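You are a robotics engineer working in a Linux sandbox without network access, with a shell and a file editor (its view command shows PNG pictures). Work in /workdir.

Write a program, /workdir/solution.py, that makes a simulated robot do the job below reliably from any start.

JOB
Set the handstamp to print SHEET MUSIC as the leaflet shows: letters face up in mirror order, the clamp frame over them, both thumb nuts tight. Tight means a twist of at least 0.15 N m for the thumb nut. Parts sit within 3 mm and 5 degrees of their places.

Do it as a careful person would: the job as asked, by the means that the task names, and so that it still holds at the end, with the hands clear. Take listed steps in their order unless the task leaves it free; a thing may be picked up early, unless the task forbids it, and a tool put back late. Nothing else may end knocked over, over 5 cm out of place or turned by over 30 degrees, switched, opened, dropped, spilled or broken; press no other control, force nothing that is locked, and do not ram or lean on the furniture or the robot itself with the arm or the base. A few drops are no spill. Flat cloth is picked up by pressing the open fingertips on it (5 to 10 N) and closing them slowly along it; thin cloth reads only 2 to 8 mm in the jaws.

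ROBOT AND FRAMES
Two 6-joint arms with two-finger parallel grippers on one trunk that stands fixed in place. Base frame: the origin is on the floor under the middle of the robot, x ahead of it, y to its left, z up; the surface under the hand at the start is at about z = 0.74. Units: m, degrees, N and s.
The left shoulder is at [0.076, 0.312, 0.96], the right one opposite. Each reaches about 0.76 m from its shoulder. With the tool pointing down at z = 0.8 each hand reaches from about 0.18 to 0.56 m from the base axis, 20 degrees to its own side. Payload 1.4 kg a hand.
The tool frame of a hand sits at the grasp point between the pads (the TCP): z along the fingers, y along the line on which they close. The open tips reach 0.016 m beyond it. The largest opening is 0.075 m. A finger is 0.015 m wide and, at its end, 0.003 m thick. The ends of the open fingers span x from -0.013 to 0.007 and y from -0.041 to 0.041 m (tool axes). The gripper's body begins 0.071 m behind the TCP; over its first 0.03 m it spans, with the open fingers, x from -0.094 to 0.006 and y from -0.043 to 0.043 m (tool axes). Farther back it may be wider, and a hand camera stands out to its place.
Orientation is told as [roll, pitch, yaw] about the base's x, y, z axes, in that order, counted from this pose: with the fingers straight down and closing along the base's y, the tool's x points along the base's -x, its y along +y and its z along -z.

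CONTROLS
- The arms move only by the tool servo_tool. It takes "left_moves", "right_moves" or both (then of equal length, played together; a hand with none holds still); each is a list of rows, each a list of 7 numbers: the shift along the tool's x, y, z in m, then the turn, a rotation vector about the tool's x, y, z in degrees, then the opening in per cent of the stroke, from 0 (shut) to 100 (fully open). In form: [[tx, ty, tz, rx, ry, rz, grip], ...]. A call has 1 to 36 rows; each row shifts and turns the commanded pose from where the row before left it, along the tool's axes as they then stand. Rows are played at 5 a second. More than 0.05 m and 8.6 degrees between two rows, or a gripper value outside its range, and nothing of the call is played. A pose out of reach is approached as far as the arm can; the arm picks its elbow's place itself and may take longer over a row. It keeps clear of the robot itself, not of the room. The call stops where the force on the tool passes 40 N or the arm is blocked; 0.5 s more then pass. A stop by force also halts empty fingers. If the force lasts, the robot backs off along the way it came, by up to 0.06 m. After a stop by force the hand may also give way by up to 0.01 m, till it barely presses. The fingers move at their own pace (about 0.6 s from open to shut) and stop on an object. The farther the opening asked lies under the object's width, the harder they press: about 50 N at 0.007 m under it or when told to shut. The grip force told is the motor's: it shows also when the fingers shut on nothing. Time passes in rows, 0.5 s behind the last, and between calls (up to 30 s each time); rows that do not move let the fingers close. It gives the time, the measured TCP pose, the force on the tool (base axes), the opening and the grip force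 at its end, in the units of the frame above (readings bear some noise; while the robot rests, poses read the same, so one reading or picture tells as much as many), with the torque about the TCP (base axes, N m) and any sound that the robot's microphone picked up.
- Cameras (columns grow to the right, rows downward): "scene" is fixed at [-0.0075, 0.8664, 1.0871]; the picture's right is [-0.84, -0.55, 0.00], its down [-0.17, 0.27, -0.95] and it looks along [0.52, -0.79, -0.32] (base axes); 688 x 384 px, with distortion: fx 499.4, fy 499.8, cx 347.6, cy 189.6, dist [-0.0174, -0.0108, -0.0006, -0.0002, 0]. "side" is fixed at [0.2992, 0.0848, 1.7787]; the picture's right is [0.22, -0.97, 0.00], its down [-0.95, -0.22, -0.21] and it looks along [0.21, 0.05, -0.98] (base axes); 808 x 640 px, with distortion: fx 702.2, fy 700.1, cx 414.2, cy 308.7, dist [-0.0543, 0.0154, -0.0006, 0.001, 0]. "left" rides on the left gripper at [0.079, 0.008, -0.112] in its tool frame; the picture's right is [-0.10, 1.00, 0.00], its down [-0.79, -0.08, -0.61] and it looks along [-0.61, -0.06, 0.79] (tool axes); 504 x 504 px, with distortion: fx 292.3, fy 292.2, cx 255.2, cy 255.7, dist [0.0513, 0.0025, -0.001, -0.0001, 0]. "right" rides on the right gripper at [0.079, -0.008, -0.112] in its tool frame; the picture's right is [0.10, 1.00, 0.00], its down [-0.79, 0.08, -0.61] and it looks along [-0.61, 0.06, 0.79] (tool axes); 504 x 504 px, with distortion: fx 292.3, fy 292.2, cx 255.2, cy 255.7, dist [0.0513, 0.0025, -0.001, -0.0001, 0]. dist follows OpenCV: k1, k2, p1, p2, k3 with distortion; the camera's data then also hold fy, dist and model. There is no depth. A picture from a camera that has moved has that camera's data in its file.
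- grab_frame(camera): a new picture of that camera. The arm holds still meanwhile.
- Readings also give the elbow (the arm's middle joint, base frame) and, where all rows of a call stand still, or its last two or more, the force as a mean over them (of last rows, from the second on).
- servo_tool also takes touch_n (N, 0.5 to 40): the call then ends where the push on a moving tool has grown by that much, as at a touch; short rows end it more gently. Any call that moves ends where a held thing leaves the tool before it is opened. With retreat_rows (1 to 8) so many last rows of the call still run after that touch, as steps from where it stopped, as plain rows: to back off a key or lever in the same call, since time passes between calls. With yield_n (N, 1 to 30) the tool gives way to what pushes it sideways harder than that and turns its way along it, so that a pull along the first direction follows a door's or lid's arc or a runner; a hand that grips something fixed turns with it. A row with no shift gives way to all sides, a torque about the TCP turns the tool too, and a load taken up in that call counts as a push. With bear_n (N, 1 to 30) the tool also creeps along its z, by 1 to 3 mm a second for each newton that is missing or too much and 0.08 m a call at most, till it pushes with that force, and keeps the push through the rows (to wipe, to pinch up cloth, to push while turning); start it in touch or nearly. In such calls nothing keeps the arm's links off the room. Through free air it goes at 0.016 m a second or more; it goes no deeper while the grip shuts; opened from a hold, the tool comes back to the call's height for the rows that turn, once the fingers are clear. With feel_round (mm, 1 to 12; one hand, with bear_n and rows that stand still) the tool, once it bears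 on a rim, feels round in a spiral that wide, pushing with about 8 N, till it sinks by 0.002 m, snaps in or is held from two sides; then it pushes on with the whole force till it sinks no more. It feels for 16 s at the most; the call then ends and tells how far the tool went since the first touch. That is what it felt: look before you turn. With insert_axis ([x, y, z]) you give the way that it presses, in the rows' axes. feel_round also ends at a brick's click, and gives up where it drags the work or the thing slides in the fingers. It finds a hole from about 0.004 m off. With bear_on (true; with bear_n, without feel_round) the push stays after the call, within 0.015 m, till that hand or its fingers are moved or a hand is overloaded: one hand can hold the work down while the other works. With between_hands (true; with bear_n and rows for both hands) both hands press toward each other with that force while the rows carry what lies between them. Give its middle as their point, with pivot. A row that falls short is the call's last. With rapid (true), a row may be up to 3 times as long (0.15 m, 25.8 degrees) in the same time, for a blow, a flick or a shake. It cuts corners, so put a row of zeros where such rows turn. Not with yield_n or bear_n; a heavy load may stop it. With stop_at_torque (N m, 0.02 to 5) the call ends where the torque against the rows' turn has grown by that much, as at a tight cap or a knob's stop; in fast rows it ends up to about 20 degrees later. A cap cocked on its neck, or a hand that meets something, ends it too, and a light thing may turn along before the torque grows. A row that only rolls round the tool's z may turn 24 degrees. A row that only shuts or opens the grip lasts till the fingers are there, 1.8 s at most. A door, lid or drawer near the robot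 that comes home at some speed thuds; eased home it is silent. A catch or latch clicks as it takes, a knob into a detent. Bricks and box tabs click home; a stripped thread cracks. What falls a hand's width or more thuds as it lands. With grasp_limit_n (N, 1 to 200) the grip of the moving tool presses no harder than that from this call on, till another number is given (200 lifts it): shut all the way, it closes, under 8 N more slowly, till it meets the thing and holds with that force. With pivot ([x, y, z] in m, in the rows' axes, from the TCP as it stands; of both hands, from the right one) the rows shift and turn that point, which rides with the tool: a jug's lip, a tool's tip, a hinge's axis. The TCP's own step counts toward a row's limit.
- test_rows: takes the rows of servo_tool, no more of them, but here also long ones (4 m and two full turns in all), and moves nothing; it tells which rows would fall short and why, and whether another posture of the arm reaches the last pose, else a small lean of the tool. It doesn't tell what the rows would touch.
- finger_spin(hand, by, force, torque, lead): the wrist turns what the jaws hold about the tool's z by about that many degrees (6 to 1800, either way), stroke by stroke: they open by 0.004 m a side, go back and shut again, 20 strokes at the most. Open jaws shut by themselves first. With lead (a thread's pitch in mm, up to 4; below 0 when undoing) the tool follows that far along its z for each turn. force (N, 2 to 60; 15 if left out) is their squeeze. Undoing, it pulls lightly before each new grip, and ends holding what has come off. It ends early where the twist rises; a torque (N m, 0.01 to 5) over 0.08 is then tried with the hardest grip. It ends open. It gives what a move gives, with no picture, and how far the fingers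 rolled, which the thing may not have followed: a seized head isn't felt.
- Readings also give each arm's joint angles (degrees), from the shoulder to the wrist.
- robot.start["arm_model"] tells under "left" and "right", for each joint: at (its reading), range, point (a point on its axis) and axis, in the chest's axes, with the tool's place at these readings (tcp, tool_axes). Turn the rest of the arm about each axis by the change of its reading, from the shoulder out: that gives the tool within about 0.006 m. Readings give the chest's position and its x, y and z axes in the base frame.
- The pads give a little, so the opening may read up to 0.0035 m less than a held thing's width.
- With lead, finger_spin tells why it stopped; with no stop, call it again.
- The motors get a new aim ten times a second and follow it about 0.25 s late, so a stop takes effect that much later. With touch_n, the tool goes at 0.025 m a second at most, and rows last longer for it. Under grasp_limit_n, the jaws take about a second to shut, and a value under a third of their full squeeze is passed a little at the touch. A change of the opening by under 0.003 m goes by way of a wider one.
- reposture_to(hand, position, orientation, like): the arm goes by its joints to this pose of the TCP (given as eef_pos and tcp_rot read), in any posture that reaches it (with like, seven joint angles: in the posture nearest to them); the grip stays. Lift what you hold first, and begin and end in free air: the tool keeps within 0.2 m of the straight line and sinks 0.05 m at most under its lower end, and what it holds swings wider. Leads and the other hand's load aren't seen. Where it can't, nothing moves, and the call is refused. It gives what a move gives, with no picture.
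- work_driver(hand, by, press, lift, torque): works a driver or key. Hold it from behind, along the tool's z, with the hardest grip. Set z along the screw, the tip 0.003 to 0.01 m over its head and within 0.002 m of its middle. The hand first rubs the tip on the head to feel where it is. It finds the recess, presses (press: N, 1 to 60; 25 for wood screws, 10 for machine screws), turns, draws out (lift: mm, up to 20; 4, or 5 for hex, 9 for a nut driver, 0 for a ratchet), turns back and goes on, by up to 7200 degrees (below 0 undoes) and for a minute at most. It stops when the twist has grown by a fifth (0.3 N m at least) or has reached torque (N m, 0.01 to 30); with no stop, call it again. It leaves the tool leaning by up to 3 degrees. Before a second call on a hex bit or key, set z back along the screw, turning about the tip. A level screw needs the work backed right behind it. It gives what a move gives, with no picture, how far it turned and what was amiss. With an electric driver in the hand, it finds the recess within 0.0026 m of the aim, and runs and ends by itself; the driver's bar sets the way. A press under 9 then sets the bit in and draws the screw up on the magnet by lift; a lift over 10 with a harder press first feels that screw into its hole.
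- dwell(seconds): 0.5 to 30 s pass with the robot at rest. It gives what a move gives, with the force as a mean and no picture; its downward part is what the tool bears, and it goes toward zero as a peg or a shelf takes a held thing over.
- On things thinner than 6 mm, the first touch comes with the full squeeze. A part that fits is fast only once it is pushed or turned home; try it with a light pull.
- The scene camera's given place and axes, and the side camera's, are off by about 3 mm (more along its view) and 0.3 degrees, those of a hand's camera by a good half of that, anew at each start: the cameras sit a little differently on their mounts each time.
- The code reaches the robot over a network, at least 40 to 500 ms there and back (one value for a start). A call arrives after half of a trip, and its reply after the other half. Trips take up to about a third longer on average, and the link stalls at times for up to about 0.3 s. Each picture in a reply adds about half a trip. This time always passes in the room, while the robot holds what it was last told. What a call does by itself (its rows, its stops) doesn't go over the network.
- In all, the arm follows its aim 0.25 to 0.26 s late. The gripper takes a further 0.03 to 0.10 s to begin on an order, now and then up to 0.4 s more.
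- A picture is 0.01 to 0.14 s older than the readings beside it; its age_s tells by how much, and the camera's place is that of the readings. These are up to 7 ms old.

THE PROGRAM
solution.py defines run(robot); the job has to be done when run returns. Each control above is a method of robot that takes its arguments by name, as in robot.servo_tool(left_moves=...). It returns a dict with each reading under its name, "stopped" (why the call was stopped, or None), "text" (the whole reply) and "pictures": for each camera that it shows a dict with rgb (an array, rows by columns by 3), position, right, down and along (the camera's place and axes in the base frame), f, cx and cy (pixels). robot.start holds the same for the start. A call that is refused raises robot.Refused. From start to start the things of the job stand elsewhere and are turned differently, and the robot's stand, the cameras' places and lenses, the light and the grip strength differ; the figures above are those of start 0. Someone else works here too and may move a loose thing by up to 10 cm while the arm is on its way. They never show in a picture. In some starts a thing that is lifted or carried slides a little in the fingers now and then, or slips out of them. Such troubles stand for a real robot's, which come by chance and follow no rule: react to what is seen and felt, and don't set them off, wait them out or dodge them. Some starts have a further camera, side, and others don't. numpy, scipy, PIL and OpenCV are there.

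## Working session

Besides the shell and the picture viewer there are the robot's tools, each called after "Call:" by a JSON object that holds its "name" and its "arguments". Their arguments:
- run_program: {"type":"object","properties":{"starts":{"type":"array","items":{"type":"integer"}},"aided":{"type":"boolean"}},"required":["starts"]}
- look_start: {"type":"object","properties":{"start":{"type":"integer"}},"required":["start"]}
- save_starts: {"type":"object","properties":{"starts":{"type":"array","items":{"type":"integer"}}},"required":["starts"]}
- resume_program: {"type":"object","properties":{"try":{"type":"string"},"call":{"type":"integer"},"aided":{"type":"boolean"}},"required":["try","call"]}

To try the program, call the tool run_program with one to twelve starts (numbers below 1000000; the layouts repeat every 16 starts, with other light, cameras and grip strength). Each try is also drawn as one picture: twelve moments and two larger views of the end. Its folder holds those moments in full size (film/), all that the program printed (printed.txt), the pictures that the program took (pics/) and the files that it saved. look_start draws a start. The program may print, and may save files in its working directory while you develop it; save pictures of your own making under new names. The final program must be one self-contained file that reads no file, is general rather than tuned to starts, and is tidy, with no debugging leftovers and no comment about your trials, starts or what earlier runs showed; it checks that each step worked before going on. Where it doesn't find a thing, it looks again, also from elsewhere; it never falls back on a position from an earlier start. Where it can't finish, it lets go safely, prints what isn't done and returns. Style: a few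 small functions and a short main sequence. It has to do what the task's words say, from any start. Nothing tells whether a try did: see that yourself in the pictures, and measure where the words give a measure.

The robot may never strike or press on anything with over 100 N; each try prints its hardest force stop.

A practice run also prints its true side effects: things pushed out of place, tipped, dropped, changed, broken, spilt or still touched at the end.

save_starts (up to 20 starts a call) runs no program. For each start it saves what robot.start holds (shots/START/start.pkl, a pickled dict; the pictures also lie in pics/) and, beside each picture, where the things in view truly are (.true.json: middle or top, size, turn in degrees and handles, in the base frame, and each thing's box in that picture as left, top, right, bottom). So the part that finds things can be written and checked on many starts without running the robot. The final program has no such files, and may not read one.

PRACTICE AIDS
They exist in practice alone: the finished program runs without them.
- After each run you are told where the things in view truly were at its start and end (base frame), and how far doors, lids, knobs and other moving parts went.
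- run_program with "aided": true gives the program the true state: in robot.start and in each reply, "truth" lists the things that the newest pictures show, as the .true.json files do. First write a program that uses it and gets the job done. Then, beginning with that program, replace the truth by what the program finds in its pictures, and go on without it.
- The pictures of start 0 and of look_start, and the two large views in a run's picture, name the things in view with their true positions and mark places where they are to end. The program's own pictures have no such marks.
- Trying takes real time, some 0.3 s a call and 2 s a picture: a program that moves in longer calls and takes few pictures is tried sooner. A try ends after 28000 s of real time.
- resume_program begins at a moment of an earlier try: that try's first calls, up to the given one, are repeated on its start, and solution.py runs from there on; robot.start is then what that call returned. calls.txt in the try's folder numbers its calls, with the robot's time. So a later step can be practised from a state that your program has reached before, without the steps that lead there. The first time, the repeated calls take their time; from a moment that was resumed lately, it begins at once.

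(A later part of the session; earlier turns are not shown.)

```bash
cd /workdir/w; cat src/50_bench.py
```

```text
# ------------------------------------------------------------------------------------------- bench

SAFE_Z = 64                             # the hand travels with its lowest point above this
DOWN = turned(Y, 180)                   # the tool pointing down, its camera towards the robot
WARM = [WOOD, TYPE, BRASS, BROWN]
ON_REST = shifted((102, 0, 17))         # the frame on its wooden rest
RESTING = {BLOCK: [shifted(18 * Z), pose(90 * X, 9 * Z), pose(97.4 * Y, 9.7 * Z)],
           NUT: [shifted(10 * Z)], FRAME: [shifted(3 * Z)], MOUNT: [SAME]}      # how things lie on level ground


@dataclass(eq=False)
class Part:
    shape: Shape
    pose: np.ndarray
    letter: str = None
    done: bool = False

    @property
    def at(self):
        return self.pose[:3, 3]


def upright(place):
    return bool(place[2, 2] > 0.8)


def ground(points, things=()):
    """The height of the table, the board or a large thing's top under each point."""
    height = np.full(len(points), float(TABLE_Z))
    for shape, place in [(BOARD, SAME), *things]:
        if shape not in (BLOCK, NUT):
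            body = shape.solids[0]
            over = body.excess(carry(inv(place), points))[:, :2].max(-1) <= 0
            height[over] = np.maximum(height[over], place[2, 3] + body.middle[2] + body.half[2])
    return height


def at_rest(shape, place, things=()):
    """The pose in which a thing comes to lie if it is let go near the ground."""
    rests = combos(RESTING[shape], turned(Z, (0, 180)))
    rest = rests[(rests[:, 2, :3] @ place[2, :3]).argmax()]
    (a, b), (c, d) = (place @ inv(rest))[:2, :2]
    foot = (*place[:2, 3], ground(place[None, :3, 3], things)[0])
    return pose(np.degrees(np.arctan2(c - b, a + d)) * Z, foot) @ rest


def lowest(arm, tools):
    """Height of the lowest point of the hand and of what it holds."""
    points = hand_points(arm.opening)
    if arm.load:
        points = np.vstack([points, carry(arm.in_hand, arm.load.shape.edge[::5])])
    return carry(tools, points)[..., 2].min(-1)


def inside_area(points):
    """How far points keep from what may stand around the work: the leaflet behind, things aside."""
    x, y, z = np.moveaxis(points, -1, 0)
    return np.minimum(222 + 0.4 * np.minimum(z, 250) - x, np.maximum(490 - np.abs(y), z - 135))


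def travel(arm, joints):
    """Goes to joint readings on a way that keeps the hand high."""
    for _ in range(3):
        start = arm.joints
        floor = min(SAFE_Z, lowest(arm, arm.tool_at(np.array([start, joints]))).min()) - 4
        for rise in (0, 4, 8, 14, 22, 32):
            lift = np.array([0, -rise, 0.6 * rise, 0.4 * rise, 0, 0])
            way = [start + lift, joints + lift] * (rise > 0) + [joints]
            tools = arm.tool_at(np.vstack([np.linspace(a, b, 15) for a, b in zip([start] + way, way)]))
            if lowest(arm, tools).min() >= floor and inside_area(carry(tools, hand_points(75))).min() > -10:
                break
        arm.follow(way)
        arm.rest()
        if arm.short_of(arm.tool_at(joints)) < 12:
            return
    raise Trouble(f"the {arm.name} arm did not get where it was sent")


def park(arm):
    if length(arm.joints - PARKED) > 15:
        travel(arm, PARKED)


PARKED = np.array([-40, 0, 95, 85, 90, -40])
VIEWPOINTS = combos(turned(Z, np.arange(0, 360, 15)), turned(Y, (-50, -40, -30, -20, -10, 0, 10, 20, 30)),
                    turned(X, (-30, -15, 0, 15, 30)), DOWN)


def viewpoints(arm, target, distance):
    """Joint readings from which the tool points at a target, and how far off upright each sight line is."""
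    tools = combos(shifted(target), VIEWPOINTS, shifted(-distance * Z))
    joints, room = arm.solve(tools)
    tools, joints = tools[room > 15], joints[room > 15]
    points = carry(tools, hand_points(75)[::3])
    free = (lowest(arm, tools) > SAFE_Z) & (inside_area(points).min(-1) > 10) & (np.abs(joints[:, 4] - 90) < 60)
    return joints[free], angle_between((tools[free] @ arm.camera())[:, :3, 3] - target, Z)


class Bench:
    """What is known of the parts, and the ways of looking that keep it up to date."""

    def __init__(self, robot):
        self.arms = [Arm(robot, "left"), Arm(robot, "right")]
        self.mount, self.parts, self.lost_at = SAME, [Part(FRAME, ON_REST)], np.zeros(3)
        for arm in self.arms:
            arm.stand = shifted((-500, 0, -747)) @ arm.stand

    def things(self, but=None):
        """(shape, pose) of all that stands on the board or the table."""
        held = [arm.load for arm in self.arms] + [but]
        return [(MOUNT, self.mount), (REST, SAME)] + [(p.shape, p.pose) for p in self.parts if p not in held]

    def loose(self, shape):
        return [part for part in self.parts if part.shape is shape and not part.done]

    def fitted(self, shape, at=None):
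        """The parts of a kind that are in place, or only the one at a spot of the mount."""
        return [part for part in self.parts if part.shape is shape and part.done
                and (at is None or length((inv(self.mount) @ part.pose)[:2, 3] - at) < 5)]

    def forget(self, part, near):
        self.parts, self.lost_at = [p for p in self.parts if p is not part], near * (1, 1, 0)

    def move_mount(self, mount):
        mount = at_rest(MOUNT, mount)
        for part in self.parts:
            if part.done:
                part.pose = mount @ inv(self.mount) @ part.pose
        self.mount = mount

    def nearest_first(self, point):
        return sorted(self.arms, key=lambda arm: length(arm.stand[:3, 3] - point))

    def go(self, arm, joints):
        """Brings one arm to joint readings, with the other out of its way."""
        park(self.arms[arm is self.arms[0]])
        travel(arm, joints)

    def look(self, arm):
        """Takes a picture, and notes in it the mount's pose as this arm reads it now."""
        arm.rest()
        view = View(arm, arm.robot.grab_frame(camera=arm.name)["pictures"][arm.name])
        view.mount, view.registered = self.mount, False
        if len(arm.camera_shifts) < 9 and arm.grip == 75:
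            arm.camera_shifts.append(find_fingertips(view))
            view.pose = arm.tool @ arm.camera()
        if arm.load and arm.load.shape is FRAME:
            view.mount = find_type(view, self.mount, [(FRAME, arm.tool @ arm.in_hand)])
        elif arm.sightings:
            self.register(view)
        return view

    def register(self, view):
        """Where the mount or the board shows, the arm learns from it, and a creeping mount is followed."""
        arm, doubt = view.arm, max(1, 5 - len(view.arm.sightings))
        fixed = self.fitted(BLOCK) + self.fitted(FRAME)
        pieces = [(shape, inv(self.mount) @ place) for shape, place in [(BOARD, SAME)] + [(p.shape, p.pose) for p in fixed]]
        around = [(p.shape, arm.tool @ arm.in_hand if p is arm.load else p.pose) for p in self.parts if p not in fixed]
        fit = fit_mount(view, self.mount, doubt * np.array([0.4, 0.4, 0.5, 2.5, 2.5, 2]), pieces, around + [(REST, SAME)])
        if fit.support > 0.35:
            in_camera = inv(view.pose) @ fit.pose
            arm.learn(view.joints, in_camera @ inv(self.mount), fit.information / 4)
            view.pose = arm.tool @ arm.camera()
            view.mount = view.pose @ in_camera
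            view.registered = view.sees(view.project(MOUNT.edge, view.mount)).mean() > 0.4
            if view.registered and fixed:
                self.move_mount(self.mount @ pose(*np.split(0.4 * twist(inv(self.mount) @ view.mount), 2)))

    def look_at(self, arm, target, distance, unlike=(), slant=0):
        """Looks down on a target at about some slant, from near where the arm is or else unlike some joint readings."""
        joints, slants = viewpoints(arm, np.array(target, float), distance)
        if not len(joints):
            return None
        cost = np.abs(slants - slant) + 0.08 * length(joints - arm.joints)
        if len(unlike):
            cost = np.maximum(np.abs(slants - slant), 35 - slant) - 0.5 * np.minimum(length(joints[:, None] - unlike).min(1), 90)
        self.go(arm, joints[cost.argmin()])
        return self.look(arm)

    def find_mount(self, arm):
        """Looks about for the mount, wherever it stands; gives the view that shows it and its fit."""
        targets = [self.mount[:3, 3] + (x, y, 0) for x in (0, -150, 120) for y in (0, 200 * arm.side, -200 * arm.side)]
        pieces = [(p.shape, inv(self.mount) @ p.pose) for p in self.fitted(BLOCK) + self.fitted(FRAME)]
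        for _ in range(14):
            view = self.look_at(arm, targets.pop(0), 220) if targets else None
            spot = view and brown_spot(view)
            if spot is None:
                continue
            fit = fit_mount(view, shifted(spot * (1, 1, 0)), [3, 3, 20, 25, 25, 12], pieces if arm.sightings else [(BOARD, SAME)])
            if fit.support > 0.4 and view.sees(view.project(MOUNT.edge, fit.pose)).mean() > 0.8:
                return view, fit
            targets.insert(0, spot + RANDOM.normal(0, 15, 3) * (1, 1, 0))
        raise Trouble("the mount was not found")

    def check_mount(self, arm):
        """Makes sure that the mount stands where it did, and finds it anew if not."""
        view = self.look_at(arm, self.mount[:3, 3], 220)
        if not (view and view.registered):
            self.move_mount(self.find_mount(arm)[1].pose)

    def calibrate(self, arm):
        """Ties the bench frame to the mount and looks at it from many postures, so that the arm learns its faults."""
        view, fit = self.find_mount(arm)
        level = pose(twist(fit.pose)[:3] * Z, fit.pose[:3, 3] * (1, 1, 0))
        for other in self.arms:
            other.stand = other.stand if other.sightings else inv(level) @ other.stand
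        arm.learn(view.joints, inv(view.pose) @ fit.pose, fit.information / 4)
        for distance in (220, 200, 180, 150, 200, 120, 160, 100, 130):
            self.look_at(arm, (0, 30 * arm.side, MOUNT_Z), distance, [s[0] for s in arm.sightings])
        if len(arm.sightings) < 5:
            raise Trouble(f"the {arm.name} camera did not see the mount often enough")

    def unexplained(self, view, but=None, on_top=False):
        """The colour maps without the warm colours of what is known; on top of the mount only its brown is left out."""
        things = [(STUD, self.mount @ shifted((*at, 0))) for at in STUDS] + self.things(but)[on_top:]
        colours = view.colours.copy()
        colours[WARM] *= ~np.any([view.outline(shape, place, 3) for shape, place in things if shape is not FRAME], 0)
        colours[BROWN] *= not on_top
        return colours

    def notice(self, view, on_top=False):
        """Forgets loose parts that are gone from their places and adds those that newly show."""
        for part in self.loose(BLOCK) + self.loose(NUT):
            if part is not view.arm.load and view.shows(carry(part.pose, part.shape.edge[::7]), self.things(part)).mean() > 0.9:
                if (view.colours[[WOOD, TYPE, BRASS]].max(0) > 0.5)[view.outline(part.shape, part.pose)].mean() < 0.1:
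                    self.forget(part, part.at)
        if not self.loose(FRAME) + self.fitted(FRAME):
            self.parts += fit_frame(view, self.things())
        colours = self.unexplained(view, None, on_top)
        for patch in patches(view, colours[[WOOD, BRASS] if on_top else WARM]):
            for _ in range(4):
                part = fit_loose(view, patch, colours, self.things(), 32 if on_top else 8)
                if part is None or any(length(part.at - other.at) < 16 for other in self.parts):
                    break
                if part.at[2] > 22 and not on_top:
                    break
                self.parts.append(part)
                identify(view, part)
                rest = ~view.outline(part.shape, part.pose, 3)
                colours, patch = colours * rest, patch & rest

    def refit(self, view, part):
        """Corrects a loose part's pose from a view and reads its letter. Tells whether it is there, or None if hidden."""
        around = self.things(part)
        if view.shows(carry(part.pose, part.shape.edge), around).mean() < (0.25 if part.shape is FRAME else 0.6):
            return None
        fit = fit_resting(view, part.shape, part.pose, self.unexplained(view, part, True), around)
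        if not plausible(view, part.shape, fit):
            return False
        part.pose = fit.pose
        identify(view, part)
        return True

    def examine(self, part, view=None):
        """Looks at a part, from several sides if need be, to place and read it; forgets it if it is not there."""
        tried, found = [], False
        for distance in (50, 80, 120):
            for arm in self.nearest_first(part.at):
                view = view or self.look_at(arm, part.at, distance + 1.3 * part.shape.radius, tried)
            if view:
                tried.append(view.joints)
                found |= bool(self.refit(view, part))
                self.notice(view)
            if part not in self.parts or found and (part.letter or part.shape is not BLOCK or not upright(part.pose)):
                return
            view = None
        if not found:
            self.forget(part, part.at)

    def proofread(self, blocks, view=None):
        """Looks at set blocks from several sides; those that do not show as they should count as loose again."""
        tried, least_slant = [], 0 if view else 24          # only a slanted view tells how high a letter stands
        for distance in (110, 140, 90, 170, 120):
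            target = np.mean([block.at for block in blocks], 0)
            for arm in self.nearest_first(target):
                view = view or self.look_at(arm, target, distance, tried, 38)
            if view:
                tried.append(view.joints)
                seen_as = view.mount @ inv(self.mount)
                blocks = [b for b in blocks if not reads_right(view, b.letter, seen_as @ b.pose, least_slant)]
            if not blocks:
                return True
            view = None
        for block in blocks:
            block.done = False
        return False

    def height_of(self, part):
        """How high a part that is in place on the mount truly sits, from slanted views; infinite if it does not show."""
        tried, sizes = [], [2, 2, 0.5, 0.7, 0.7, 5]
        for distance in (110, 140, 90):
            for arm in self.nearest_first(part.at):
                if view := self.look_at(arm, part.at, distance + part.shape.radius / 2, tried, 45):
                    tried.append(view.joints)
                    seen_as = view.mount @ inv(self.mount)
                    around = [(shape, seen_as @ place) for shape, place in self.things(part)]
                    fits = [refine(view, [(part.shape, SAME)], seen_as @ part.pose, spread_of(sizes), rise * np.eye(6)[5], around)
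                            for rise in (-0.6, 0, 0.6, 1.2, 2)]
                    best = max(fits, key=lambda fit: fit.support)
                    if view.registered and best.support > 0.4:
                        return (inv(view.mount) @ best.pose)[2, 3]
                    break
        return np.inf

    def survey(self, centre=(0, 0, 0), enough=lambda: False):
        """Looks over the table, from the centre outward, until all is seen or enough has been found."""
        unseen = grid(np.arange(-270, 211, 40), np.arange(-440, 441, 40), (10.0,))
        midline = np.mean([arm.stand[1, 3] for arm in self.arms])
        for arm in self.nearest_first(centre):
            while not enough() and (own := unseen[arm.side * (unseen[:, 1] - midline) >= 0]).size:
                first = own[length(own - centre).argmin()]
                target = own[length((own - first) * (1.5, 1, 1)) < 200].mean(0) + RANDOM.normal(0, 6, 3) * (1, 1, 0)
                view = self.look_at(arm, target, 200) or self.look_at(arm, target, 280)
                seen = length(unseen - target) < 45
                if view:
                    self.notice(view)
                    seen |= plain_in(view, unseen)
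                unseen = unseen[~seen]


def plain_in(view, points):
    """Whether parts at these points would show whole, near enough and from high enough."""
    rays = view.pose[:3, 3] - points
    around = points[:, None] + 25 * np.vstack([np.eye(3), -np.eye(3)])
    return view.sees(view.project(around)).all(-1) & (length(rays) < 430) & (angle_between(rays, Z) < 48)


def patches(view, colours):
    """Masks of the small patches of these colours that stand free in the picture, within the work's area."""
    warm = (colours.max(0) > 0.3).astype(np.uint8)
    count, labels, stats, middles = cv2.connectedComponentsWithStats(cv2.morphologyEx(warm, cv2.MORPH_CLOSE, np.ones((5, 5))))
    rim = cv2.erode(view.clear, np.ones((5, 5)), borderValue=0) == 0
    for k in np.nonzero(stats[1:, 4] > 40)[0] + 1:
        point = view.point_at(middles[k], 8)
        distance, patch = length(point - view.pose[:3, 3]), labels == k
        small = stats[k, 2:4].max() * distance / view.lens["f"] < 150
        within = distance < 460 and inside_area(point) > -20 and point[0] > view.arm.stand[0, 3] + 110
        if small and within and rim[patch].sum() < np.sqrt(stats[k, 4]):
            yield patch


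def identify(view, part):
    if part.shape is BLOCK and angle_between(view.pose[:3, 3] - part.at, part.pose[:3, 2]) < 62:
        letter, place, sureness = read_letter(view, part.pose)
        if sureness > 0.12:
            part.letter, part.pose = letter, place


def reads_right(view, letter, place, least_slant):
    """Whether a letter shows at its place, the right way round, in a view that is slanted enough."""
    read, turned_to, sureness = read_letter(view, place)
    slanted = least_slant <= angle_between(view.pose[:3, 3] - place[:3, 3], Z) < 62
    return slanted and read == letter and sureness > 0.08 and np.allclose(turned_to, place)


def plausible(view, shape, fit):
    """Whether enough of a fitted part's edges and colours show."""
    tint = view.match(shape, fit.pose, view.colours) / (view.match(shape, fit.pose, np.ones_like(view.colours)) + 1)
    return fit.support > (0.55 if shape is FRAME else 0.3) and tint > -0.2 and fit.support + tint / 2 > 0.55


def fit_loose(view, patch, colours, around, height):
    """The part, lying in one of its ways, that best explains the thick of a patch at about some height."""
    depth = cv2.distanceTransform(patch.astype(np.uint8), cv2.DIST_L2, 5)
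    point, found = view.point_at(np.unravel_index(depth.argmax(), depth.shape)[::-1], height), []
    if depth.max() * length(point - view.pose[:3, 3]) < 3.5 * view.lens["f"]:
        return None
    brass = float((colours[BRASS][depth > 0.4 * depth.max()] > 0).mean())
    spots = grid(*[np.arange(-16, 17, 4)] * 2, (0,)) + point
    spots[:, 2] = ground(spots, around)
    for shape in [BLOCK] * (brass < 0.6) + [NUT] * (brass > 0.15):
        for rest in RESTING[shape]:
            places = combos(shifted(spots), turned(Z, np.arange(0, 360 if shape is BLOCK else 1, 20)), rest)
            best = places[view.match(shape, places, colours).argmax()]
            for turn in [0] + [90 if upright(rest) else 180] * (shape is BLOCK):
                fit = fit_resting(view, shape, nudged(best, turn * np.eye(6)[2]), colours, around)
                found.append((view.match(shape, fit.pose, colours), fit, shape))
    most = max(max(area for area, _, _ in found), 1)
    area, fit, shape = max(found, key=lambda f: f[0] / most + f[1].support)
    whole = view.match(shape, fit.pose, np.ones_like(colours))
    return Part(shape, fit.pose) if area > 0.1 * whole and plausible(view, shape, fit) else None


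def fit_resting(view, shape, start, colours, around):
    """Fits a part that rests on the ground; by a step in the ground it may lean."""
    def fit_with(tilt, rise):
        spread = spread_of([tilt, tilt, {BLOCK: 12, NUT: 0.1, FRAME: 3}[shape], 5, 5, rise])
        fits = [refine(view, [(shape, SAME)], start, spread, seek(view, shape, start, spread, colours)[0], around, (3, 2, 1.5, 1.5))]
        if shape is FRAME:      # its grey is much like the table's, so its edges get a try of their own
            fits.append(refine(view, [(shape, SAME)], start, spread, np.zeros(6), around, (8, 6, 4, 3, 2, 1.5, 1.5)))
        return max(fits, key=lambda fit: fit.support)

    heights = ground(carry(start, shape.edge[::9]), around)
    fit = fit_with(0.7, 2)
    if np.ptp(heights) > 0 or heights.max() > 15:
        leaning = fit_with({BLOCK: 15, NUT: 25, FRAME: 4}[shape], 4)
        fit = leaning if leaning.support > fit.support + 0.05 else fit
    return fit


def fit_frame(view, around):
    """The clamp frame, in a list, if it shows anywhere on the ground: found by its grey and its long edges."""
    edges = cv2.Canny(np.clip(view.rgb, 0, 255).astype(np.uint8), 30, 70)
    nearness = np.exp(-cv2.distanceTransform(255 - edges, cv2.DIST_L2, 3) / 4) * view.clear
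    spots = grid(np.arange(-260, 231, 6), np.arange(-400, 401, 6), (0.0,))
    spots[:, 2] = ground(spots, around) + 3
    spots, top, found = spots[plain_in(view, spots)], FRAME.edge[FRAME.edge[:, 2] == 3][::3], []
    for turn in turned(Z, np.arange(-90, 90, 5)) if len(spots) else []:
        pixels = view.project(carry(turn, top) + spots[:, None]).astype(np.float32)
        scores = cv2.remap(nearness * (view.colours[METAL] > -1), pixels, None, cv2.INTER_LINEAR).mean(1)
        found += [(scores[k], shifted(spots[k]) @ turn) for k in np.argsort(-scores)[:3]]
    fits = [fit_resting(view, FRAME, place, view.colours, around) for _, place in sorted(found, key=lambda f: -f[0])[:6]]
    best = max(fits, key=lambda fit: fit.support, default=None)
    return [Part(FRAME, best.pose)] if best and plausible(view, FRAME, best) else []


def fit_mount(view, start, sizes, pieces, around=()):
    """Fits the mount and the pieces that go with it; in doubt by the outer edges first, since pockets look alike."""
    spread, fits = spread_of(sizes), []
    for attempt in range(2 if sizes[3] > 3 else 0, 5):
        guess = seek(view, SLAB, start, spread, rounds=10)[0] if attempt > 1 else np.zeros(6)
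        if attempt:
            guess = refine(view, [(SLAB, SAME)] + pieces, start, spread, guess, around, (10, 8, 6, 4, 3)).change
        fits.append(refine(view, [(MOUNT, SAME)] + pieces, start, spread, guess, around, (4, 3, 2, 1.5, 1.5)))
        if fits[-1].support > 0.6 or fits[-1].support == 0:
            break
    return max(fits, key=lambda fit: fit.support - 0.004 * length(fit.change) ** 2)


def brown_spot(view):
    """The middle of the largest brown patch within the green board."""
    green = cv2.morphologyEx((view.colours[GREEN] > 0.5).astype(np.uint8), cv2.MORPH_OPEN, np.ones((9, 9)))
    if green.sum() < 2000:
        return None
    board = cv2.fillConvexPoly(np.zeros_like(green), cv2.convexHull(cv2.findNonZero(green)), 1)
    brown = cv2.morphologyEx(board * (view.colours[BROWN] > 0), cv2.MORPH_OPEN, np.ones((5, 5)))
    count, _, stats, middles = cv2.connectedComponentsWithStats(brown)
    return view.point_at(middles[1 + stats[1:, 4].argmax()], MOUNT_Z) if count > 1 else None
```

```bash
cd /workdir/w; cat src/60_plan.py
```

```text
# ---------------------------------------------------------------------------------------- planning

TIP = np.array([0, 0, 16])
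GAP = 18                                # the open fingers stand this much wider than the part
NEVER = 1e6


def about(point, turns):
    return combos(shifted(point), turns, shifted(-np.asarray(point)))


def clearance(tools, opening, things):
    """The least gap between the hand and the table, the board and the things, for each tool pose."""
    local = hand_points(opening, 4 if things else 99)
    points = carry(tools, local)
    gaps = np.minimum(points[..., 2] - TABLE_Z, inside_area(points) + 15)
    low = points[..., 2] < SAFE_Z
    points, low_gaps = points[low], gaps[low]
    for shape, place in [(BOARD, SAME)] + things:
        shape, inside = SLAB if shape is MOUNT else shape, carry(place, shape.edge)
        near = np.all([(p > a - 12) & (p < b + 12) for p, a, b in zip(points.T, inside.min(0), inside.max(0))], 0)
        low_gaps[near] = np.minimum(low_gaps[near], shape.distance(carry(inv(place), points[near])))
    gaps[low] = low_gaps
    return (gaps - 0.025 * length(local - TIP)).min(-1)


def raised(tools, way):
    """Tool poses drawn back in the steepest direction in which the fingers slide off a part."""
    across = tools[..., :3, 1]
    return shifted(way * unit(Z - across[..., 2:] * across)) @ tools


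def effort(arm, tools, openings, things, slack=0):
    """What it costs to bring the tool to each pose with these openings: more if cramped, slanted, far or unlucky."""
    shape, tools = tools.shape[:-2], tools.reshape(-1, 4, 4)
    cost, slant = np.full(len(tools), NEVER), angle_between(tools[:, :3, 2], -Z)
    index = np.nonzero((slant < 67 + 2 * slack) & (np.abs(tools[:, 2, 1]) < 0.7))[0]
    room, gap = np.minimum(arm.solve(tools[index])[1], arm.solve(raised(tools[index], 50))[1] + 4), NEVER
    index, room = index[room > 6 - slack], room[room > 6 - slack]
    for opening, around in [(max(openings), [])] + [(opening, things) for opening in openings if things]:
        gap = np.minimum(gap, clearance(tools[index], opening, around))
        index, room, gap = (values[gap > 0.7 - slack / 2] for values in (index, room, gap))
    cost[index] = (slant[index] / 30) ** 2 + 5 / np.clip(gap, 0.5, 8) + 40 / np.minimum(room, 45)
    for joints in arm.mishaps:
        cost[index] += 4 * np.exp(-(length(arm.solve(tools[index])[0] - joints) / 20) ** 2)
    return cost.reshape(shape)


def pinches(at, turns, tilts, depths):
    """Tool poses whose fingertips reach some depths past a point of a part."""
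    return combos(shifted(at), turned(Z, turns), turned(Y, tilts), DOWN, shifted(np.outer(depths, Z) - TIP))


class Grasps:
    """The ways to hold a kind of part: tool poses in the part's frame, each with a cost."""

    def __init__(self, shape, width, tools, cost):
        free = shape.distance(carry(tools, hand_points(width + 1))).min(-1) > 0
        self.width, self.tools, self.cost = width, tools[free], np.resize(cost, len(tools))[free]


GRASPS = {BLOCK: Grasps(BLOCK, 18, pinches((0, 0, 8), (0, 90, 180, 270), np.arange(-135, 136, 5), (10, 6, 3)), (0, 0.5, 2)),
          NUT: Grasps(NUT, 25.5, pinches((0, 0, 0), np.arange(0, 360, 15), np.arange(-55, 56, 5), (6, 4)), (0, 0.5)),
          FRAME: Grasps(FRAME, 28, np.vstack([pinches((0, y, 0), (90, 270), np.arange(-45, 46, 7.5), (5, 3.5, 2, 0))
                                              for y in (78, -78)]), (0, 1, 3, 6))}


def pick_options(bench, arm, part):
    """For each grasp, the cheapest tool pose to pick a part up with, and its cost; the closing line may slope a little."""
    grasps, skews = GRASPS[part.shape], np.array([0, 8, -8, 16, -16, 24, -24])
    tools = (part.pose @ grasps.tools)[:, None]
    across, pinch = tools[..., :3, 1], shifted(carry(tools, [0.6 * TIP])[..., 0, :])
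    tools = pinch @ pose(skews[:, None] * unit(np.cross(across, Z))) @ inv(pinch) @ tools
    cost = effort(arm, tools, [grasps.width + GAP], bench.things()) + (skews / 9) ** 2
    return tools[np.arange(len(tools)), cost.argmin(1)], cost.min(1) + grasps.cost


def long_reach(bench, arm, part, opening):
    """The tool pose, in any orientation, that best reaches a part, and its merit: below 0 the hand is cramped."""
    low, high = np.array([(-90, 20, -60, 0, 0), (90, 65, 60, 12 * (part.shape is BLOCK and upright(part.pose)), 5)])
    tries = RANDOM.uniform(low, high, (20000, 5))
    for _ in range(5):
        yaw, slant, roll, height, depth = tries.T
        tools = (shifted(part.at + np.outer(height, Z)) @ turned(Z, yaw) @ turned(Y, -slant) @ DOWN
                 @ turned(Z, roll) @ shifted(np.outer(depth, Z) - TIP))
        room = np.minimum(arm.solve(tools)[1], arm.solve(raised(tools, 50))[1] + 2)
        merit = 5 * np.minimum(room - 2, 0) + 0.3 * np.minimum(room, 15)
        keep = np.argsort(-merit)[:1500]
        merit = (merit + 0.3 * depth - 0.1 * height - 6 * tools[:, 2, 1] ** 2)[keep]
        merit += np.minimum(clearance(tools[keep], opening, bench.things()), 6)
        best = keep[np.argsort(-merit)[:30]]
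        tries = np.clip(tries[best].repeat(50, 0) + RANDOM.normal(0, (4, 1.5, 4, 1, 1), (1500, 5)), low, high)
    return merit.max(), arm, tools[best[0]]


def free_spots(bench, part):
    """Roomy spots on the ground, well apart, where a part can be set down for a while."""
    spots = grid(np.arange(-230, 131, 20), np.arange(-320, 321, 20), (0.0,))
    spots[:, 2] = ground(spots)
    room = np.min([np.min([s.distance(carry(inv(place), spots + 10 * Z)) for s in shape.solids], 0)
                   for shape, place in bench.things(part)], 0)
    edge = np.abs(BOARD.solids[0].excess(spots)[:, :2].max(-1))
    reach = np.sort([length((spots - arm.stand[:3, 3])[:, :2]) for arm in bench.arms], 0)
    merit = np.minimum(room, 75) - 0.1 * np.abs(reach[0] - 390) - 0.15 * np.maximum(reach[1] - 480, 0)
    merit[(edge < 22) | (room < 40)], chosen = -NEVER, []
    while len(chosen) < 6 and merit.max() > -NEVER:
        chosen.append(spots[merit.argmax()])
        merit[length(spots - chosen[-1]) < 90] = -NEVER
    if not chosen:
        raise Trouble("there is no free spot on the table")
    return shifted(chosen)


def free_places(bench, part):
    """Poses at the free spots: standing, and for a lying block also lying as it does. The frame has its rest."""
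    if part.shape is FRAME:
        return ON_REST @ turned(Z, (0, 180))
    rests = RESTING[part.shape][:1]
    if part.shape is BLOCK and not upright(part.pose):
        lying = at_rest(BLOCK, shifted(-part.at) @ part.pose)
        rests = rests + [lying]
    return combos(free_spots(bench, part), turned(Z, np.arange(0, 360 if part.shape is BLOCK else 1, 30)), rests)


# A block that is let go on an edge of its foot, tipped like this, comes to stand.
TIPPED = np.vstack([about((x, y, -18), pose(16 * np.cross(Z, unit(np.array([x, y, 0])))))
                    for x, y in ((12, 0), (-12, 0), (0, 9), (0, -9))])


class Route:
    """The cheapest ways to bring a part to one of its goals, with stops on the table to grasp it anew.

    A goal is a list of poses, in the mount's frame, that the part has to pass; the last is its place.
    Without goals the part only has to come to stand at a free spot.
    """
    STOP = 12

    def __init__(self, bench, part, goals):
        self.bench, self.part, self.goals, self.grasps, self.stops = bench, part, goals, GRASPS[part.shape], None
        self.onward = [self.placing(arm, bench.mount @ goals, self.grasps.tools).min(0, initial=NEVER) for arm in bench.arms]

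    def placing(self, arm, goals, grasps, slack=0):
        """The cost for each goal and grasp. A part that leans on its way slides best where the fingers point."""
        tools, opening = goals[:, None] @ grasps[:, None], self.grasps.width + GAP
        if goals.shape[1] == 1:
            return effort(arm, tools, [opening], self.bench.things(self.part), slack)[..., 0]
        against = np.maximum(-goals[:, :1, 0, 2] * tools[..., -1, 0, 2], 0)
        return effort(arm, tools, [opening, self.grasps.width - 1], self.bench.things(self.part), slack).mean(-1) + 80 * against

    def allow_stops(self):
        if self.stops is not None:
            return
        places = free_places(self.bench, self.part)
        standing = places[:, 2, 2] > 0.8
        tipped = np.nonzero(standing & (self.part.shape is BLOCK and not upright(self.part.pose)))[0]
        self.stops = np.vstack([places, combos(places[tipped], TIPPED)])[:, None]
        comes_to = np.concatenate([np.arange(len(places)), tipped.repeat(len(TIPPED))])
        holds = [self.placing(arm, self.stops, self.grasps.tools) for arm in self.bench.arms]
        for _ in range(3):
            leave = np.min([(h[:len(places)] + o + self.grasps.cost).min(1) for h, o in zip(holds, self.onward)], 0)
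            leave[standing] *= len(self.goals) > 0
            self.from_stop = self.STOP + leave[comes_to] + 2 * (np.arange(len(comes_to)) >= len(places))
            self.onward = [np.minimum(o, (h + self.from_stop[:, None]).min(0)) for h, o in zip(holds, self.onward)]

    def first_pick(self):
        """The arm, the tool pose and the grasp to pick the part up with, if there are any."""
        tools, costs = zip(*[pick_options(self.bench, arm, self.part) for arm in self.bench.arms])
        if np.add(costs, self.onward).min() > self.STOP + 7:
            self.allow_stops()
        total = np.add(costs, self.onward)
        which, grasp = np.unravel_index(total.argmin(), total.shape)
        return total.min() < NEVER / 9 and (self.bench.arms[which], tools[which][grasp], self.grasps.tools[grasp])

    def next_place(self, arm):
        """For the part as it lies in the hand: a goal and True, or else a stop on the table and False."""
        grasp = inv(arm.in_hand)[None]
        direct = self.placing(arm, self.bench.mount @ self.goals, grasp, 4)[:, 0]
        least = direct.min(initial=NEVER)
        if least > self.STOP:
            self.allow_stops()
            by_stop = self.placing(arm, self.stops, grasp, 4)[:, 0] + np.minimum(self.from_stop, 999)
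            if by_stop.min() + 4 < min(least, NEVER / 9):
                return self.stops[by_stop.argmin(), -1], False
        if least > NEVER / 9:
            raise Trouble("there is no place to put it")
        return self.goals[direct.argmin()], True


NO_GOALS = np.zeros((0, 1, 4, 4))


def plan_stroke(bench, nut):
    """The arm, and its tool poses 5 degrees apart, for a long and easy clockwise stroke at a nut."""
    leans = pinches((0, 0, 0), [0], np.arange(-50, 51, 10), [3])
    strokes, options = nut.pose @ turned(Z, np.arange(180, -181, -5)) @ leans[:, None], []
    for arm in bench.arms:
        cost = effort(arm, strokes, [GRASPS[NUT].width + GAP], bench.things(nut))
        for count in range(13, 34, 4):
            means = np.lib.stride_tricks.sliding_window_view(cost, count, 1).mean(-1)
            lean, first = np.unravel_index(means.argmin(), means.shape)
            options.append((means.min() + 120 / count, arm, strokes[lean, first:first + count]))
    cost, arm, stroke = min(options, key=lambda option: option[0])
    if cost > NEVER / 99:
        raise Trouble("there is no room to turn it")
    return arm, stroke


def foot_corner(place, side):
    """The right corner of a block's foot on the near (-1) or the far (1) side."""
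    return place[:3, 3] + (12 * side, -9, -18)


def cornered(place, side, lean, back, up):
    """A block's pose at its pocket: tipped onto a corner of its foot, drawn back from the pocket's corner, and raised."""
    return shifted((-side * back, back, up)) @ about(foot_corner(place, side), pose(lean * np.array([5, 6 * side, 0])))[0] @ place


def pocket_goals(letter, at):
    places = combos(shifted((*at, POCKET_Z + 18)), turned(Z, (0, 180) if letter in SYMMETRIC else (0,)))
    return np.array([[cornered(place, side, 1.2, 4.5, 8), cornered(place, side, 1, 0, 4), place]
                     for place in places for side in (-1, 1)])
```

```bash
cd /workdir/w; cat src/70_handling.py src/80_job.py
```

```text
# ---------------------------------------------------------------------------------------- handling

def above(arm, tool):
    """The tool pose drawn out far enough to travel."""
    rise = raised(tool, 1)[2, 3] - tool[2, 3]
    return raised(tool, max(SAFE_Z - lowest(arm, tool), 35) / rise)


def approach(bench, arm, tool):
    bench.go(arm, arm.solve(above(arm, tool))[0])


def withdraw(arm):
    goal = above(arm, arm.tool)
    arm.move(goal, 12)
    arm.settle(goal, 5)


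def descend(arm, tool):
    """Comes down to a tool pose in stages, each of which makes good the lag of the one before."""
    if not (arm.move(raised(tool, 15)) or arm.move(raised(tool, 3), 6)):
        arm.settle(tool, 2)
    if arm.short_of(tool) > 7:
        raise Trouble("the hand did not get down to it")


def holding(arm):
    return 8 < arm.opening < 48


def check_hold(bench, arm, first=False):
    """Looks how the part lies in the fingers; gives the view."""
    shape, view = arm.load.shape, bench.look(arm)
    if not holding(arm):
        raise Trouble("it slipped out of the fingers")
    start, best = arm.tool @ arm.in_hand, None
    spread = spread_of([4, 10, 3, 4, 1, 4] if first else [1, 10, 1, 4, 0.5, 4], arm.tool[:3, :3])
    for attempt in range(5):
        guess = seek(view, shape, start, spread)[0] if attempt > 1 else np.zeros(6)
        fit = refine(view, [(shape, SAME)], start, spread, guess, bench.things(), (8, 6) * (attempt == 1) + (4, 3, 2, 1.5))
        best = fit if best is None or fit.support > best.support else best
        if best.support > 0.75 or attempt > 1 and best.support > 0.6:
            break
    if best.support < 0.3 or abs(arm.opening - GRASPS[shape].width) > 4:
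        raise Trouble("it does not lie well in the fingers")
    arm.in_hand = inv(arm.tool) @ best.pose
    return view


def take(bench, arm, part, tool, opening):
    """Closes the fingers on a part, after a last look at it, and lifts it."""
    planned, letter = part.pose, part.letter
    approach(bench, arm, tool)
    view = bench.look(arm)
    if bench.refit(view, part) is False:
        bench.examine(part, view)
        raise Trouble("it does not lie where it did")
    bench.notice(view)
    turn, shift = twist(part.pose @ inv(planned))[:3], part.at - planned[:3, 3]
    tool = shifted(shift) @ about(planned[:3, 3], pose(turn * Z * (part.shape is not NUT)))[0] @ tool
    changed = length(turn) > 15 or length(shift) > 12 or part.letter != letter
    if changed or part not in bench.parts or arm.solve(tool)[1] < -6:
        raise Trouble("it lies otherwise than it did")
    arm.grip = opening
    descend(arm, tool)
    arm.open_to(0, grasp_limit_n=200)
    arm.load, arm.in_hand = part, inv(arm.tool) @ part.pose
    withdraw(arm)
    if not holding(arm):
        raise Trouble("the fingers did not get hold of it")


def release(arm):
    """Opens the fingers a little and draws them off."""
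    arm.load = None
    arm.open_to(arm.opening + GAP)
    withdraw(arm)
    arm.open_to(75)


def set_down(bench, arm, place):
    """Sets the held part on the ground, lets go and looks how it has come to lie."""
    part, tool = arm.load, place @ inv(arm.in_hand)
    approach(bench, arm, tool)
    arm.move(raised(tool, 12))
    arm.push([(tool, -force * Z) for force in (0, 0.7, 1.5, 1.5, 0.3)], arm.in_hand[:3, 3])
    if not holding(arm):
        raise Trouble("it slipped out of the fingers")
    if (arm.tool @ arm.in_hand)[2, 3] > place[2, 3] + 12:
        raise Trouble("the hand did not get down to the table")
    part.pose = at_rest(part.shape, place, [(REST, SAME)])
    release(arm)
    bench.examine(part, bench.look(arm))


def set_aside(bench, arm):
    """Sets the held part down at a free spot, the same way up as it was picked, and leaning if the hand needs that."""
    part, leans = arm.load, np.arange(-40, 41, 8)
    places = free_places(bench, part)
    if part.shape is not FRAME:
        places = combos(free_spots(bench, part), turned(Z, np.arange(0, 360, 15)), at_rest(part.shape, shifted(-part.at) @ part.pose))
    leaning = places[:, None] @ pose(np.outer(leans, arm.in_hand[1, :3]))
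    bottoms = [(poses[..., 2, :] @ np.c_[part.shape.edge, np.ones(len(part.shape.edge))].T).min(-1) for poses in (places, leaning)]
    leaning[..., 2, 3] += bottoms[0][:, None] - bottoms[1]
    for slack in (0, 4, 12):
        cost = effort(arm, leaning @ inv(arm.in_hand), [arm.opening + GAP], bench.things(), slack) + (leans / 6) ** 2
        if cost.min() < NEVER:
            return set_down(bench, arm, leaning.reshape(-1, 4, 4)[cost.argmin()])
    set_down(bench, arm, part.pose)


def fetch(bench, part):
    """Brings a part to a free spot that lies too far off, or too cramped, for a proper grasp."""
    opening = 44 if part.shape is NUT or upright(part.pose) else 58
    merit, arm, tool = max((long_reach(bench, arm, part, opening) for arm in bench.arms), key=lambda option: option[0])
    if merit < -8 or part.shape is FRAME:
        bench.examine(part)
        raise Trouble("it is out of reach")
    take(bench, arm, part, tool, opening)
    set_aside(bench, arm)


def advance(bench, part, goals=NO_GOALS, finish=None):
    """Brings a part one stage on: nearer, to a better grasp, or to a goal, where finish puts it."""
    route = Route(bench, part, goals)
    if not (first := route.first_pick()):
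        return fetch(bench, part)
    arm, tool, grasp = first
    take(bench, arm, part, tool, GRASPS[part.shape].width + GAP)
    miss = carry(arm.in_hand @ grasp, [TIP])[0] - TIP
    arm.in_hand = shifted(miss * (1, 0, 1)) @ inv(grasp)        # the pads square the part up and centre it
    check_hold(bench, arm, first=True)
    place, final = route.next_place(arm)
    (finish if final else set_down)(bench, arm, place)


def recover(bench):
    """Frees the hands after a step that failed."""
    for arm in bench.arms:
        if length(arm.joints - PARKED) > 15:
            arm.mishaps.append(arm.joints)
        if lowest(arm, arm.tool) < SAFE_Z - 15:
            withdraw(arm)
        if arm.load and holding(arm):
            set_aside(bench, arm)
        elif arm.load:
            bench.forget(arm.load, arm.tool[:3, 3])
        arm.load = None
        if arm.grip < 75:
            arm.open_to(75)


def held_at(arm, place):
    """How far the held part is from a place, by the arm's readings."""
    return (arm.tool @ arm.in_hand)[:3, 3] - place[:3, 3]


# Stages of a block's way into its pocket: its lean, how far back and up it is, and its push sideways (x, y) and down.
TOUCH = [(1.3, 4.5, 12, 0, 0, 0), (1.3, 4.5, 6, 0, 0, 0), (1.3, 4.5, 6, 0, 0, 0.5), (1.3, 4.5, 7, 0, 0, 1.5)]
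SLIDES = [[(1.2, 0, up, 0.5, push, down), (1.2, 0, up, push, 0.5, down)]
          for push, down, up in ((2.5, 1.5, 6), (2.5, 1.5, 8), (3, 1.5, 5), (3.5, 1, 9), (3.5, 2, 4))]
PRESS = [(0.6, 0, 2, 1, 1, 3), (0, 0, 0, 0, 0, 5), (0, 0, 0, 0, 0, 5)]
EASE = [(0, 0, 0, 0, 0, 0.7)]


def dip(arm, mount, place, side, stages):
    """Leads the held block through stages of its way into a pocket; tells how far from its place it ends."""
    corner = carry(arm.in_hand @ inv(place), [foot_corner(place, side)])[0]
    arm.push([(mount @ cornered(place, side, *stage[:3]) @ inv(arm.in_hand), mount[:3, :3] * (side, -1, -1) @ stage[3:])
              for stage in stages], corner, 8)
    return held_at(arm, mount @ place)


def seat_block(bench, arm, goal):
    """Dips a corner of the block's foot into the pocket, slides it into the pocket's corner and presses it home."""
    block, place, side = arm.load, goal[-1], np.sign(goal[0, 0, 2])
    for aside in ((0, 0, 0), (0, 0, 1.5), (-1.5 * side, 1.5, -0.5)):
        approach(bench, arm, bench.mount @ goal[0] @ inv(arm.in_hand))
        view = check_hold(bench, arm)
        mount = shifted(aside) @ view.mount
        arm.move(mount @ cornered(place, side, 1.3, 4.5, 20) @ inv(arm.in_hand), 10)
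        dip(arm, mount, place, side, TOUCH)
        for slide in SLIDES:
            if [dip(arm, mount, place, side, [stage] * 2) for stage in slide][-1][2] < 6:
                break
        pressed = dip(arm, mount, place, side, PRESS)
        dip(arm, mount, place, side, EASE)
        if holding(arm) and length(pressed[:2]) < 7 and -8 < pressed[2] < 5:
            block.pose, block.done = bench.mount @ place, True
            release(arm)
            return bench.proofread([block], bench.look(arm))
        withdraw(arm)
        if not view.registered:
            bench.check_mount(arm)
    raise Trouble("it did not go into its pocket")


def sink(arm, place, offsets, weight=0):
    """Leads the held part through offsets from a place, pressing down by a weight; tells how high above it ends."""
    arm.push([(shifted(offset) @ place @ inv(arm.in_hand), -weight * Z) for offset in offsets], TIP, 4)
    return held_at(arm, place)[2]


def shake(height, way):
    return [(way * x, way * y, height) for x, y in ((1, 0), (1, 0), (-1, 0), (-1, 0), (0, 1), (0, 1), (0, -1), (0, -1), (0, 0))]


def lower_frame(arm, goal):
    """Lowers the frame by steps, and shakes it lightly off any ledge; tells whether it is down round the blocks."""
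    sink(arm, goal, [(0, 0, 29)])
    for height, passed in ((23, 24.5), (19, 21.5), (13, 15.5), (8, 13)):
        reached = sink(arm, goal, [(0, 0, height)])
        for way in (3, 5, 7):
            if reached > passed:
                reached = sink(arm, goal, shake(height, way))
        if reached > passed + 1.5:
            return False
    sink(arm, goal, [(0, 0, 3)])
    return True


def seat_frame(bench, arm, goal):
    """Brings the frame over the blocks and onto the studs, and lets it go."""
    frame, place = arm.load, shifted((FRAME_Z - goal[-1, 2, 3]) * Z) @ goal[-1]
    approach(bench, arm, bench.mount @ place @ inv(arm.in_hand))
    arm.move(shifted(34 * Z) @ bench.mount @ place @ inv(arm.in_hand), 10)
    for _ in range(4):
        seen = check_hold(bench, arm).mount @ place
        if lower_frame(arm, seen):
            check_hold(bench, arm)
            if carry(arm.tool @ arm.in_hand, [(0, y, -3) for _, y in STUDS])[:, 2].max() < STUD_Z + 2:
                frame.pose, frame.done = bench.mount @ place, True
                return release(arm)
        sink(arm, seen, [(0, 0, held_at(arm, seen)[2]), (0, 0, 36)])
    raise Trouble("it did not go over the blocks")


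def start_nut(bench, arm, goal):
    """Touches the nut to the stud, looks how far off it is and tries anew, until it slides onto the stud's tip."""
    nut, place = arm.load, goal[-1]
    approach(bench, arm, bench.mount @ place @ inv(arm.in_hand))
    arm.move(shifted(24 * Z) @ bench.mount @ place @ inv(arm.in_hand), 10)
    for _ in range(12):
        seen = check_hold(bench, arm).mount @ place
        error = held_at(arm, seen)
        if length(error[:2]) < 2.5 and error[2] < 2.5:
            nut.pose, nut.done = bench.mount @ place, True
            return release(arm)
        if error[2] < 12:
            arm.move(shifted((12 - error[2]) * Z) @ arm.tool)
        hover = shifted(10 * Z) @ seen @ inv(arm.in_hand)
        arm.move(hover, 10)
        arm.settle(hover, 1.5)
        sink(arm, seen, [(0, 0, 6)])
        if sink(arm, seen, [(0, 0, 4)] * 2, 0.7) > 2:
            sink(arm, seen, shake(4, 2), 0.7)
        sink(arm, seen, [(0, 0, 2), (0, 0, 0)], 1)
    raise Trouble("it did not go onto its stud")


TWIST = 0.22            # N m beyond the arm's own friction; the job asks for 0.15
CLUTCH = 42             # with this grip, in N, the pads slip on a nut before its thread is strained


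def turn_nut(arm, tools, **options):
    """Turns the gripped nut, pressing the mount down so that it stays; gives the twist that the arm reads."""
    stopped = arm.push([(tool, -5 * Z) for tool in tools], TIP, 20, **options)
    return np.inf if stopped else arm.read("moment")[2]


def pull_up(arm, tools, idle):
    """Turns a nut that resists on in small steps; tells whether the twist grew enough."""
    most = 0
    for tool in tools:
        most = max(most, np.nan_to_num(turn_nut(arm, [tool]), posinf=0) - idle)
        if most > 1.5 * TWIST:
            break
    return most > TWIST


def tighten(bench, nut):
    """Runs a nut down stroke by stroke until it is tight."""
    nut.pose = shifted((*nut.at[:2], NUT_Z))
    arm, stroke = plan_stroke(bench, nut)
    approach(bench, arm, stroke[0])
    back = inv(bench.mount)
    arm.grip, mounts, twists = GRASPS[NUT].width + GAP, [twist(bench.look(arm).mount @ back)], [0.07]
    descend(arm, shifted(mounts[0][3:] * (1, 1, 0)) @ stroke[0])
    for _ in range(900 // len(stroke)):
        mounts.append(twist(bench.look(arm).mount @ back))
        turn, shift = np.split(np.median(mounts[-3:], 0), 2)
        tools = pose(turn * Z, (shift - np.clip(shift, -1, 1)) * (1, 1, 0)) @ stroke
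        arm.follow(arm.solve(tools[:1])[0])
        arm.open_to(0, grasp_limit_n=CLUTCH)
        if arm.opening < 18:
            release(arm)
            bench.forget(nut, nut.at)
            raise Trouble("it has come off its stud")
        idle = min(np.median(twists), 0.15)
        if twists[-1] < idle + TWIST / 2:
            twists.append(turn_nut(arm, tools[4::4], stop_at_torque=0.2))
        elif pull_up(arm, tools[1:11], idle):
            release(arm)
            if NUT_Z + 2.5 < bench.height_of(nut) < np.inf:
                raise Trouble("it resists before it is down on the frame")
            return True
        else:
            twists.append(idle)
        arm.open_to(GRASPS[NUT].width + GAP)
        reached = length(tools[:, :3, 1] - arm.tool[:3, 1]).argmin()
        arm.follow(arm.solve(tools[:reached + 1:4][::-1])[0])
    release(arm)
    raise Trouble("it does not get tight")


# --------------------------------------------------------------------------------------------- job

def persist(bench, what, stage, *details):
    """Repeats the stages of a step, freeing the hands after each that fails, until one tells that the step is done."""
    failures, tidy = 0, True
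    for arm in bench.arms:
        arm.mishaps = []
    for _ in range(40):
        try:
            if not tidy:
                recover(bench)
                tidy = True
            if stage(bench, *details):
                return
        except (Trouble, np.linalg.LinAlgError) as trouble:
            print(f"{what}: {trouble}")
            failures, tidy = failures + 1, False
            if failures > 12:
                break
    raise Trouble(f"{what} does not succeed")


def search(bench, found):
    """Looks for a missing part: from where it was lost outward, then on the mount, then all over with a fresh mind."""
    bench.survey(bench.lost_at, enough=found)
    tried = []
    for arm in bench.arms * 2:
        if not found() and (view := bench.look_at(arm, bench.mount[:3, 3] + 40 * X, 190, tried, 20)):
            tried.append(view.joints)
            bench.notice(view, on_top=True)
    if not found():
        bench.parts = [part for part in bench.parts if part.done or part.shape is FRAME]
        bench.survey()
    if not found():
        raise Trouble("it is nowhere to be seen")


def strays(bench):
    """Loose blocks and nuts that lie on the mount or on the frame."""
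    return [part for part in bench.loose(BLOCK) + bench.loose(NUT) if ground(part.at[None], bench.things())[0] > 10]


def set_letter(bench, letter, at):
    """One stage towards a letter in its pocket: finding it, standing it up to be read, or carrying it."""
    def candidates():
        blocks = [block for block in bench.loose(BLOCK) if block.letter in (letter, None)]
        return sorted(blocks, key=lambda block: (block.letter == letter, upright(block.pose)))

    if bench.fitted(BLOCK, at):
        return True
    if strays(bench):
        advance(bench, strays(bench)[0])
    elif not candidates():
        search(bench, candidates)
    elif (block := candidates()[-1]).letter:
        advance(bench, block, pocket_goals(letter, at), seat_block)
    elif upright(block.pose):
        bench.examine(block)
        if block.letter is None:
            bench.forget(block, block.at)
    else:
        advance(bench, block)


def correct_type(bench):
    """One stage of proofreading: any letter that is amiss is set anew."""
    return all(set_letter(bench, letter, at) for letter, at in POCKETS) and bench.proofread(bench.fitted(BLOCK))


def put_frame(bench):
    """One stage towards the frame over the letters: finding it, carrying it, or lifting it off a letter that is amiss."""
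    for frame in bench.fitted(FRAME):
        if bench.proofread(bench.fitted(BLOCK)) and bench.height_of(frame) < FRAME_Z + 4:
            return True
        frame.done = False
    if not bench.loose(FRAME):
        return search(bench, lambda: bench.loose(FRAME))
    bench.examine(bench.loose(FRAME)[0])
    for frame in bench.loose(FRAME):
        if len(bench.fitted(BLOCK)) == len(POCKETS):
            advance(bench, frame, np.array([shifted(np.outer((56, 40), Z)) @ turned(Z, turn) for turn in (0, 180)]), seat_frame)
        elif length(frame.at - bench.mount[:3, 3]) < 70:
            advance(bench, frame)
        else:
            correct_type(bench)


def fasten(bench, at):
    """One stage towards a tight nut on a stud: finding it, carrying it, or turning it."""
    stud = np.array([*at, NUT_Z])
    if bench.fitted(NUT, at):
        return tighten(bench, bench.fitted(NUT, at)[0])
    if not bench.loose(NUT):
        return search(bench, lambda: bench.loose(NUT))
    nut = min(bench.loose(NUT), key=lambda part: length(part.at - stud))
    advance(bench, nut, shifted(stud + np.outer((20, 6), Z))[None], start_nut)


def stand_back(bench):
    """Sets down whatever a hand still holds and parks both arms."""
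    for _ in range(3):
        try:
            recover(bench)
            for arm in bench.arms:
                park(arm)
            return
        except Trouble as trouble:
            print(f"clearing the hands: {trouble}")


def run(robot):
    bench = Bench(robot)
    steps = [(f"setting the letter {letter}", set_letter, letter, at) for letter, at in POCKETS]
    steps += [("proofreading", correct_type), ("putting the frame on", put_frame)]
    steps += [(f"fastening the {side} nut", fasten, at) for side, at in zip(("left", "right"), STUDS)]
    try:
        for arm in bench.arms:
            bench.calibrate(arm)
        bench.survey()
        while steps:
            persist(bench, *steps[0])
            steps.pop(0)
    except Trouble as trouble:
        print(f"Stopped: {trouble}. Not done: {', '.join(step[0] for step in steps)}.")
    stand_back(bench)
```

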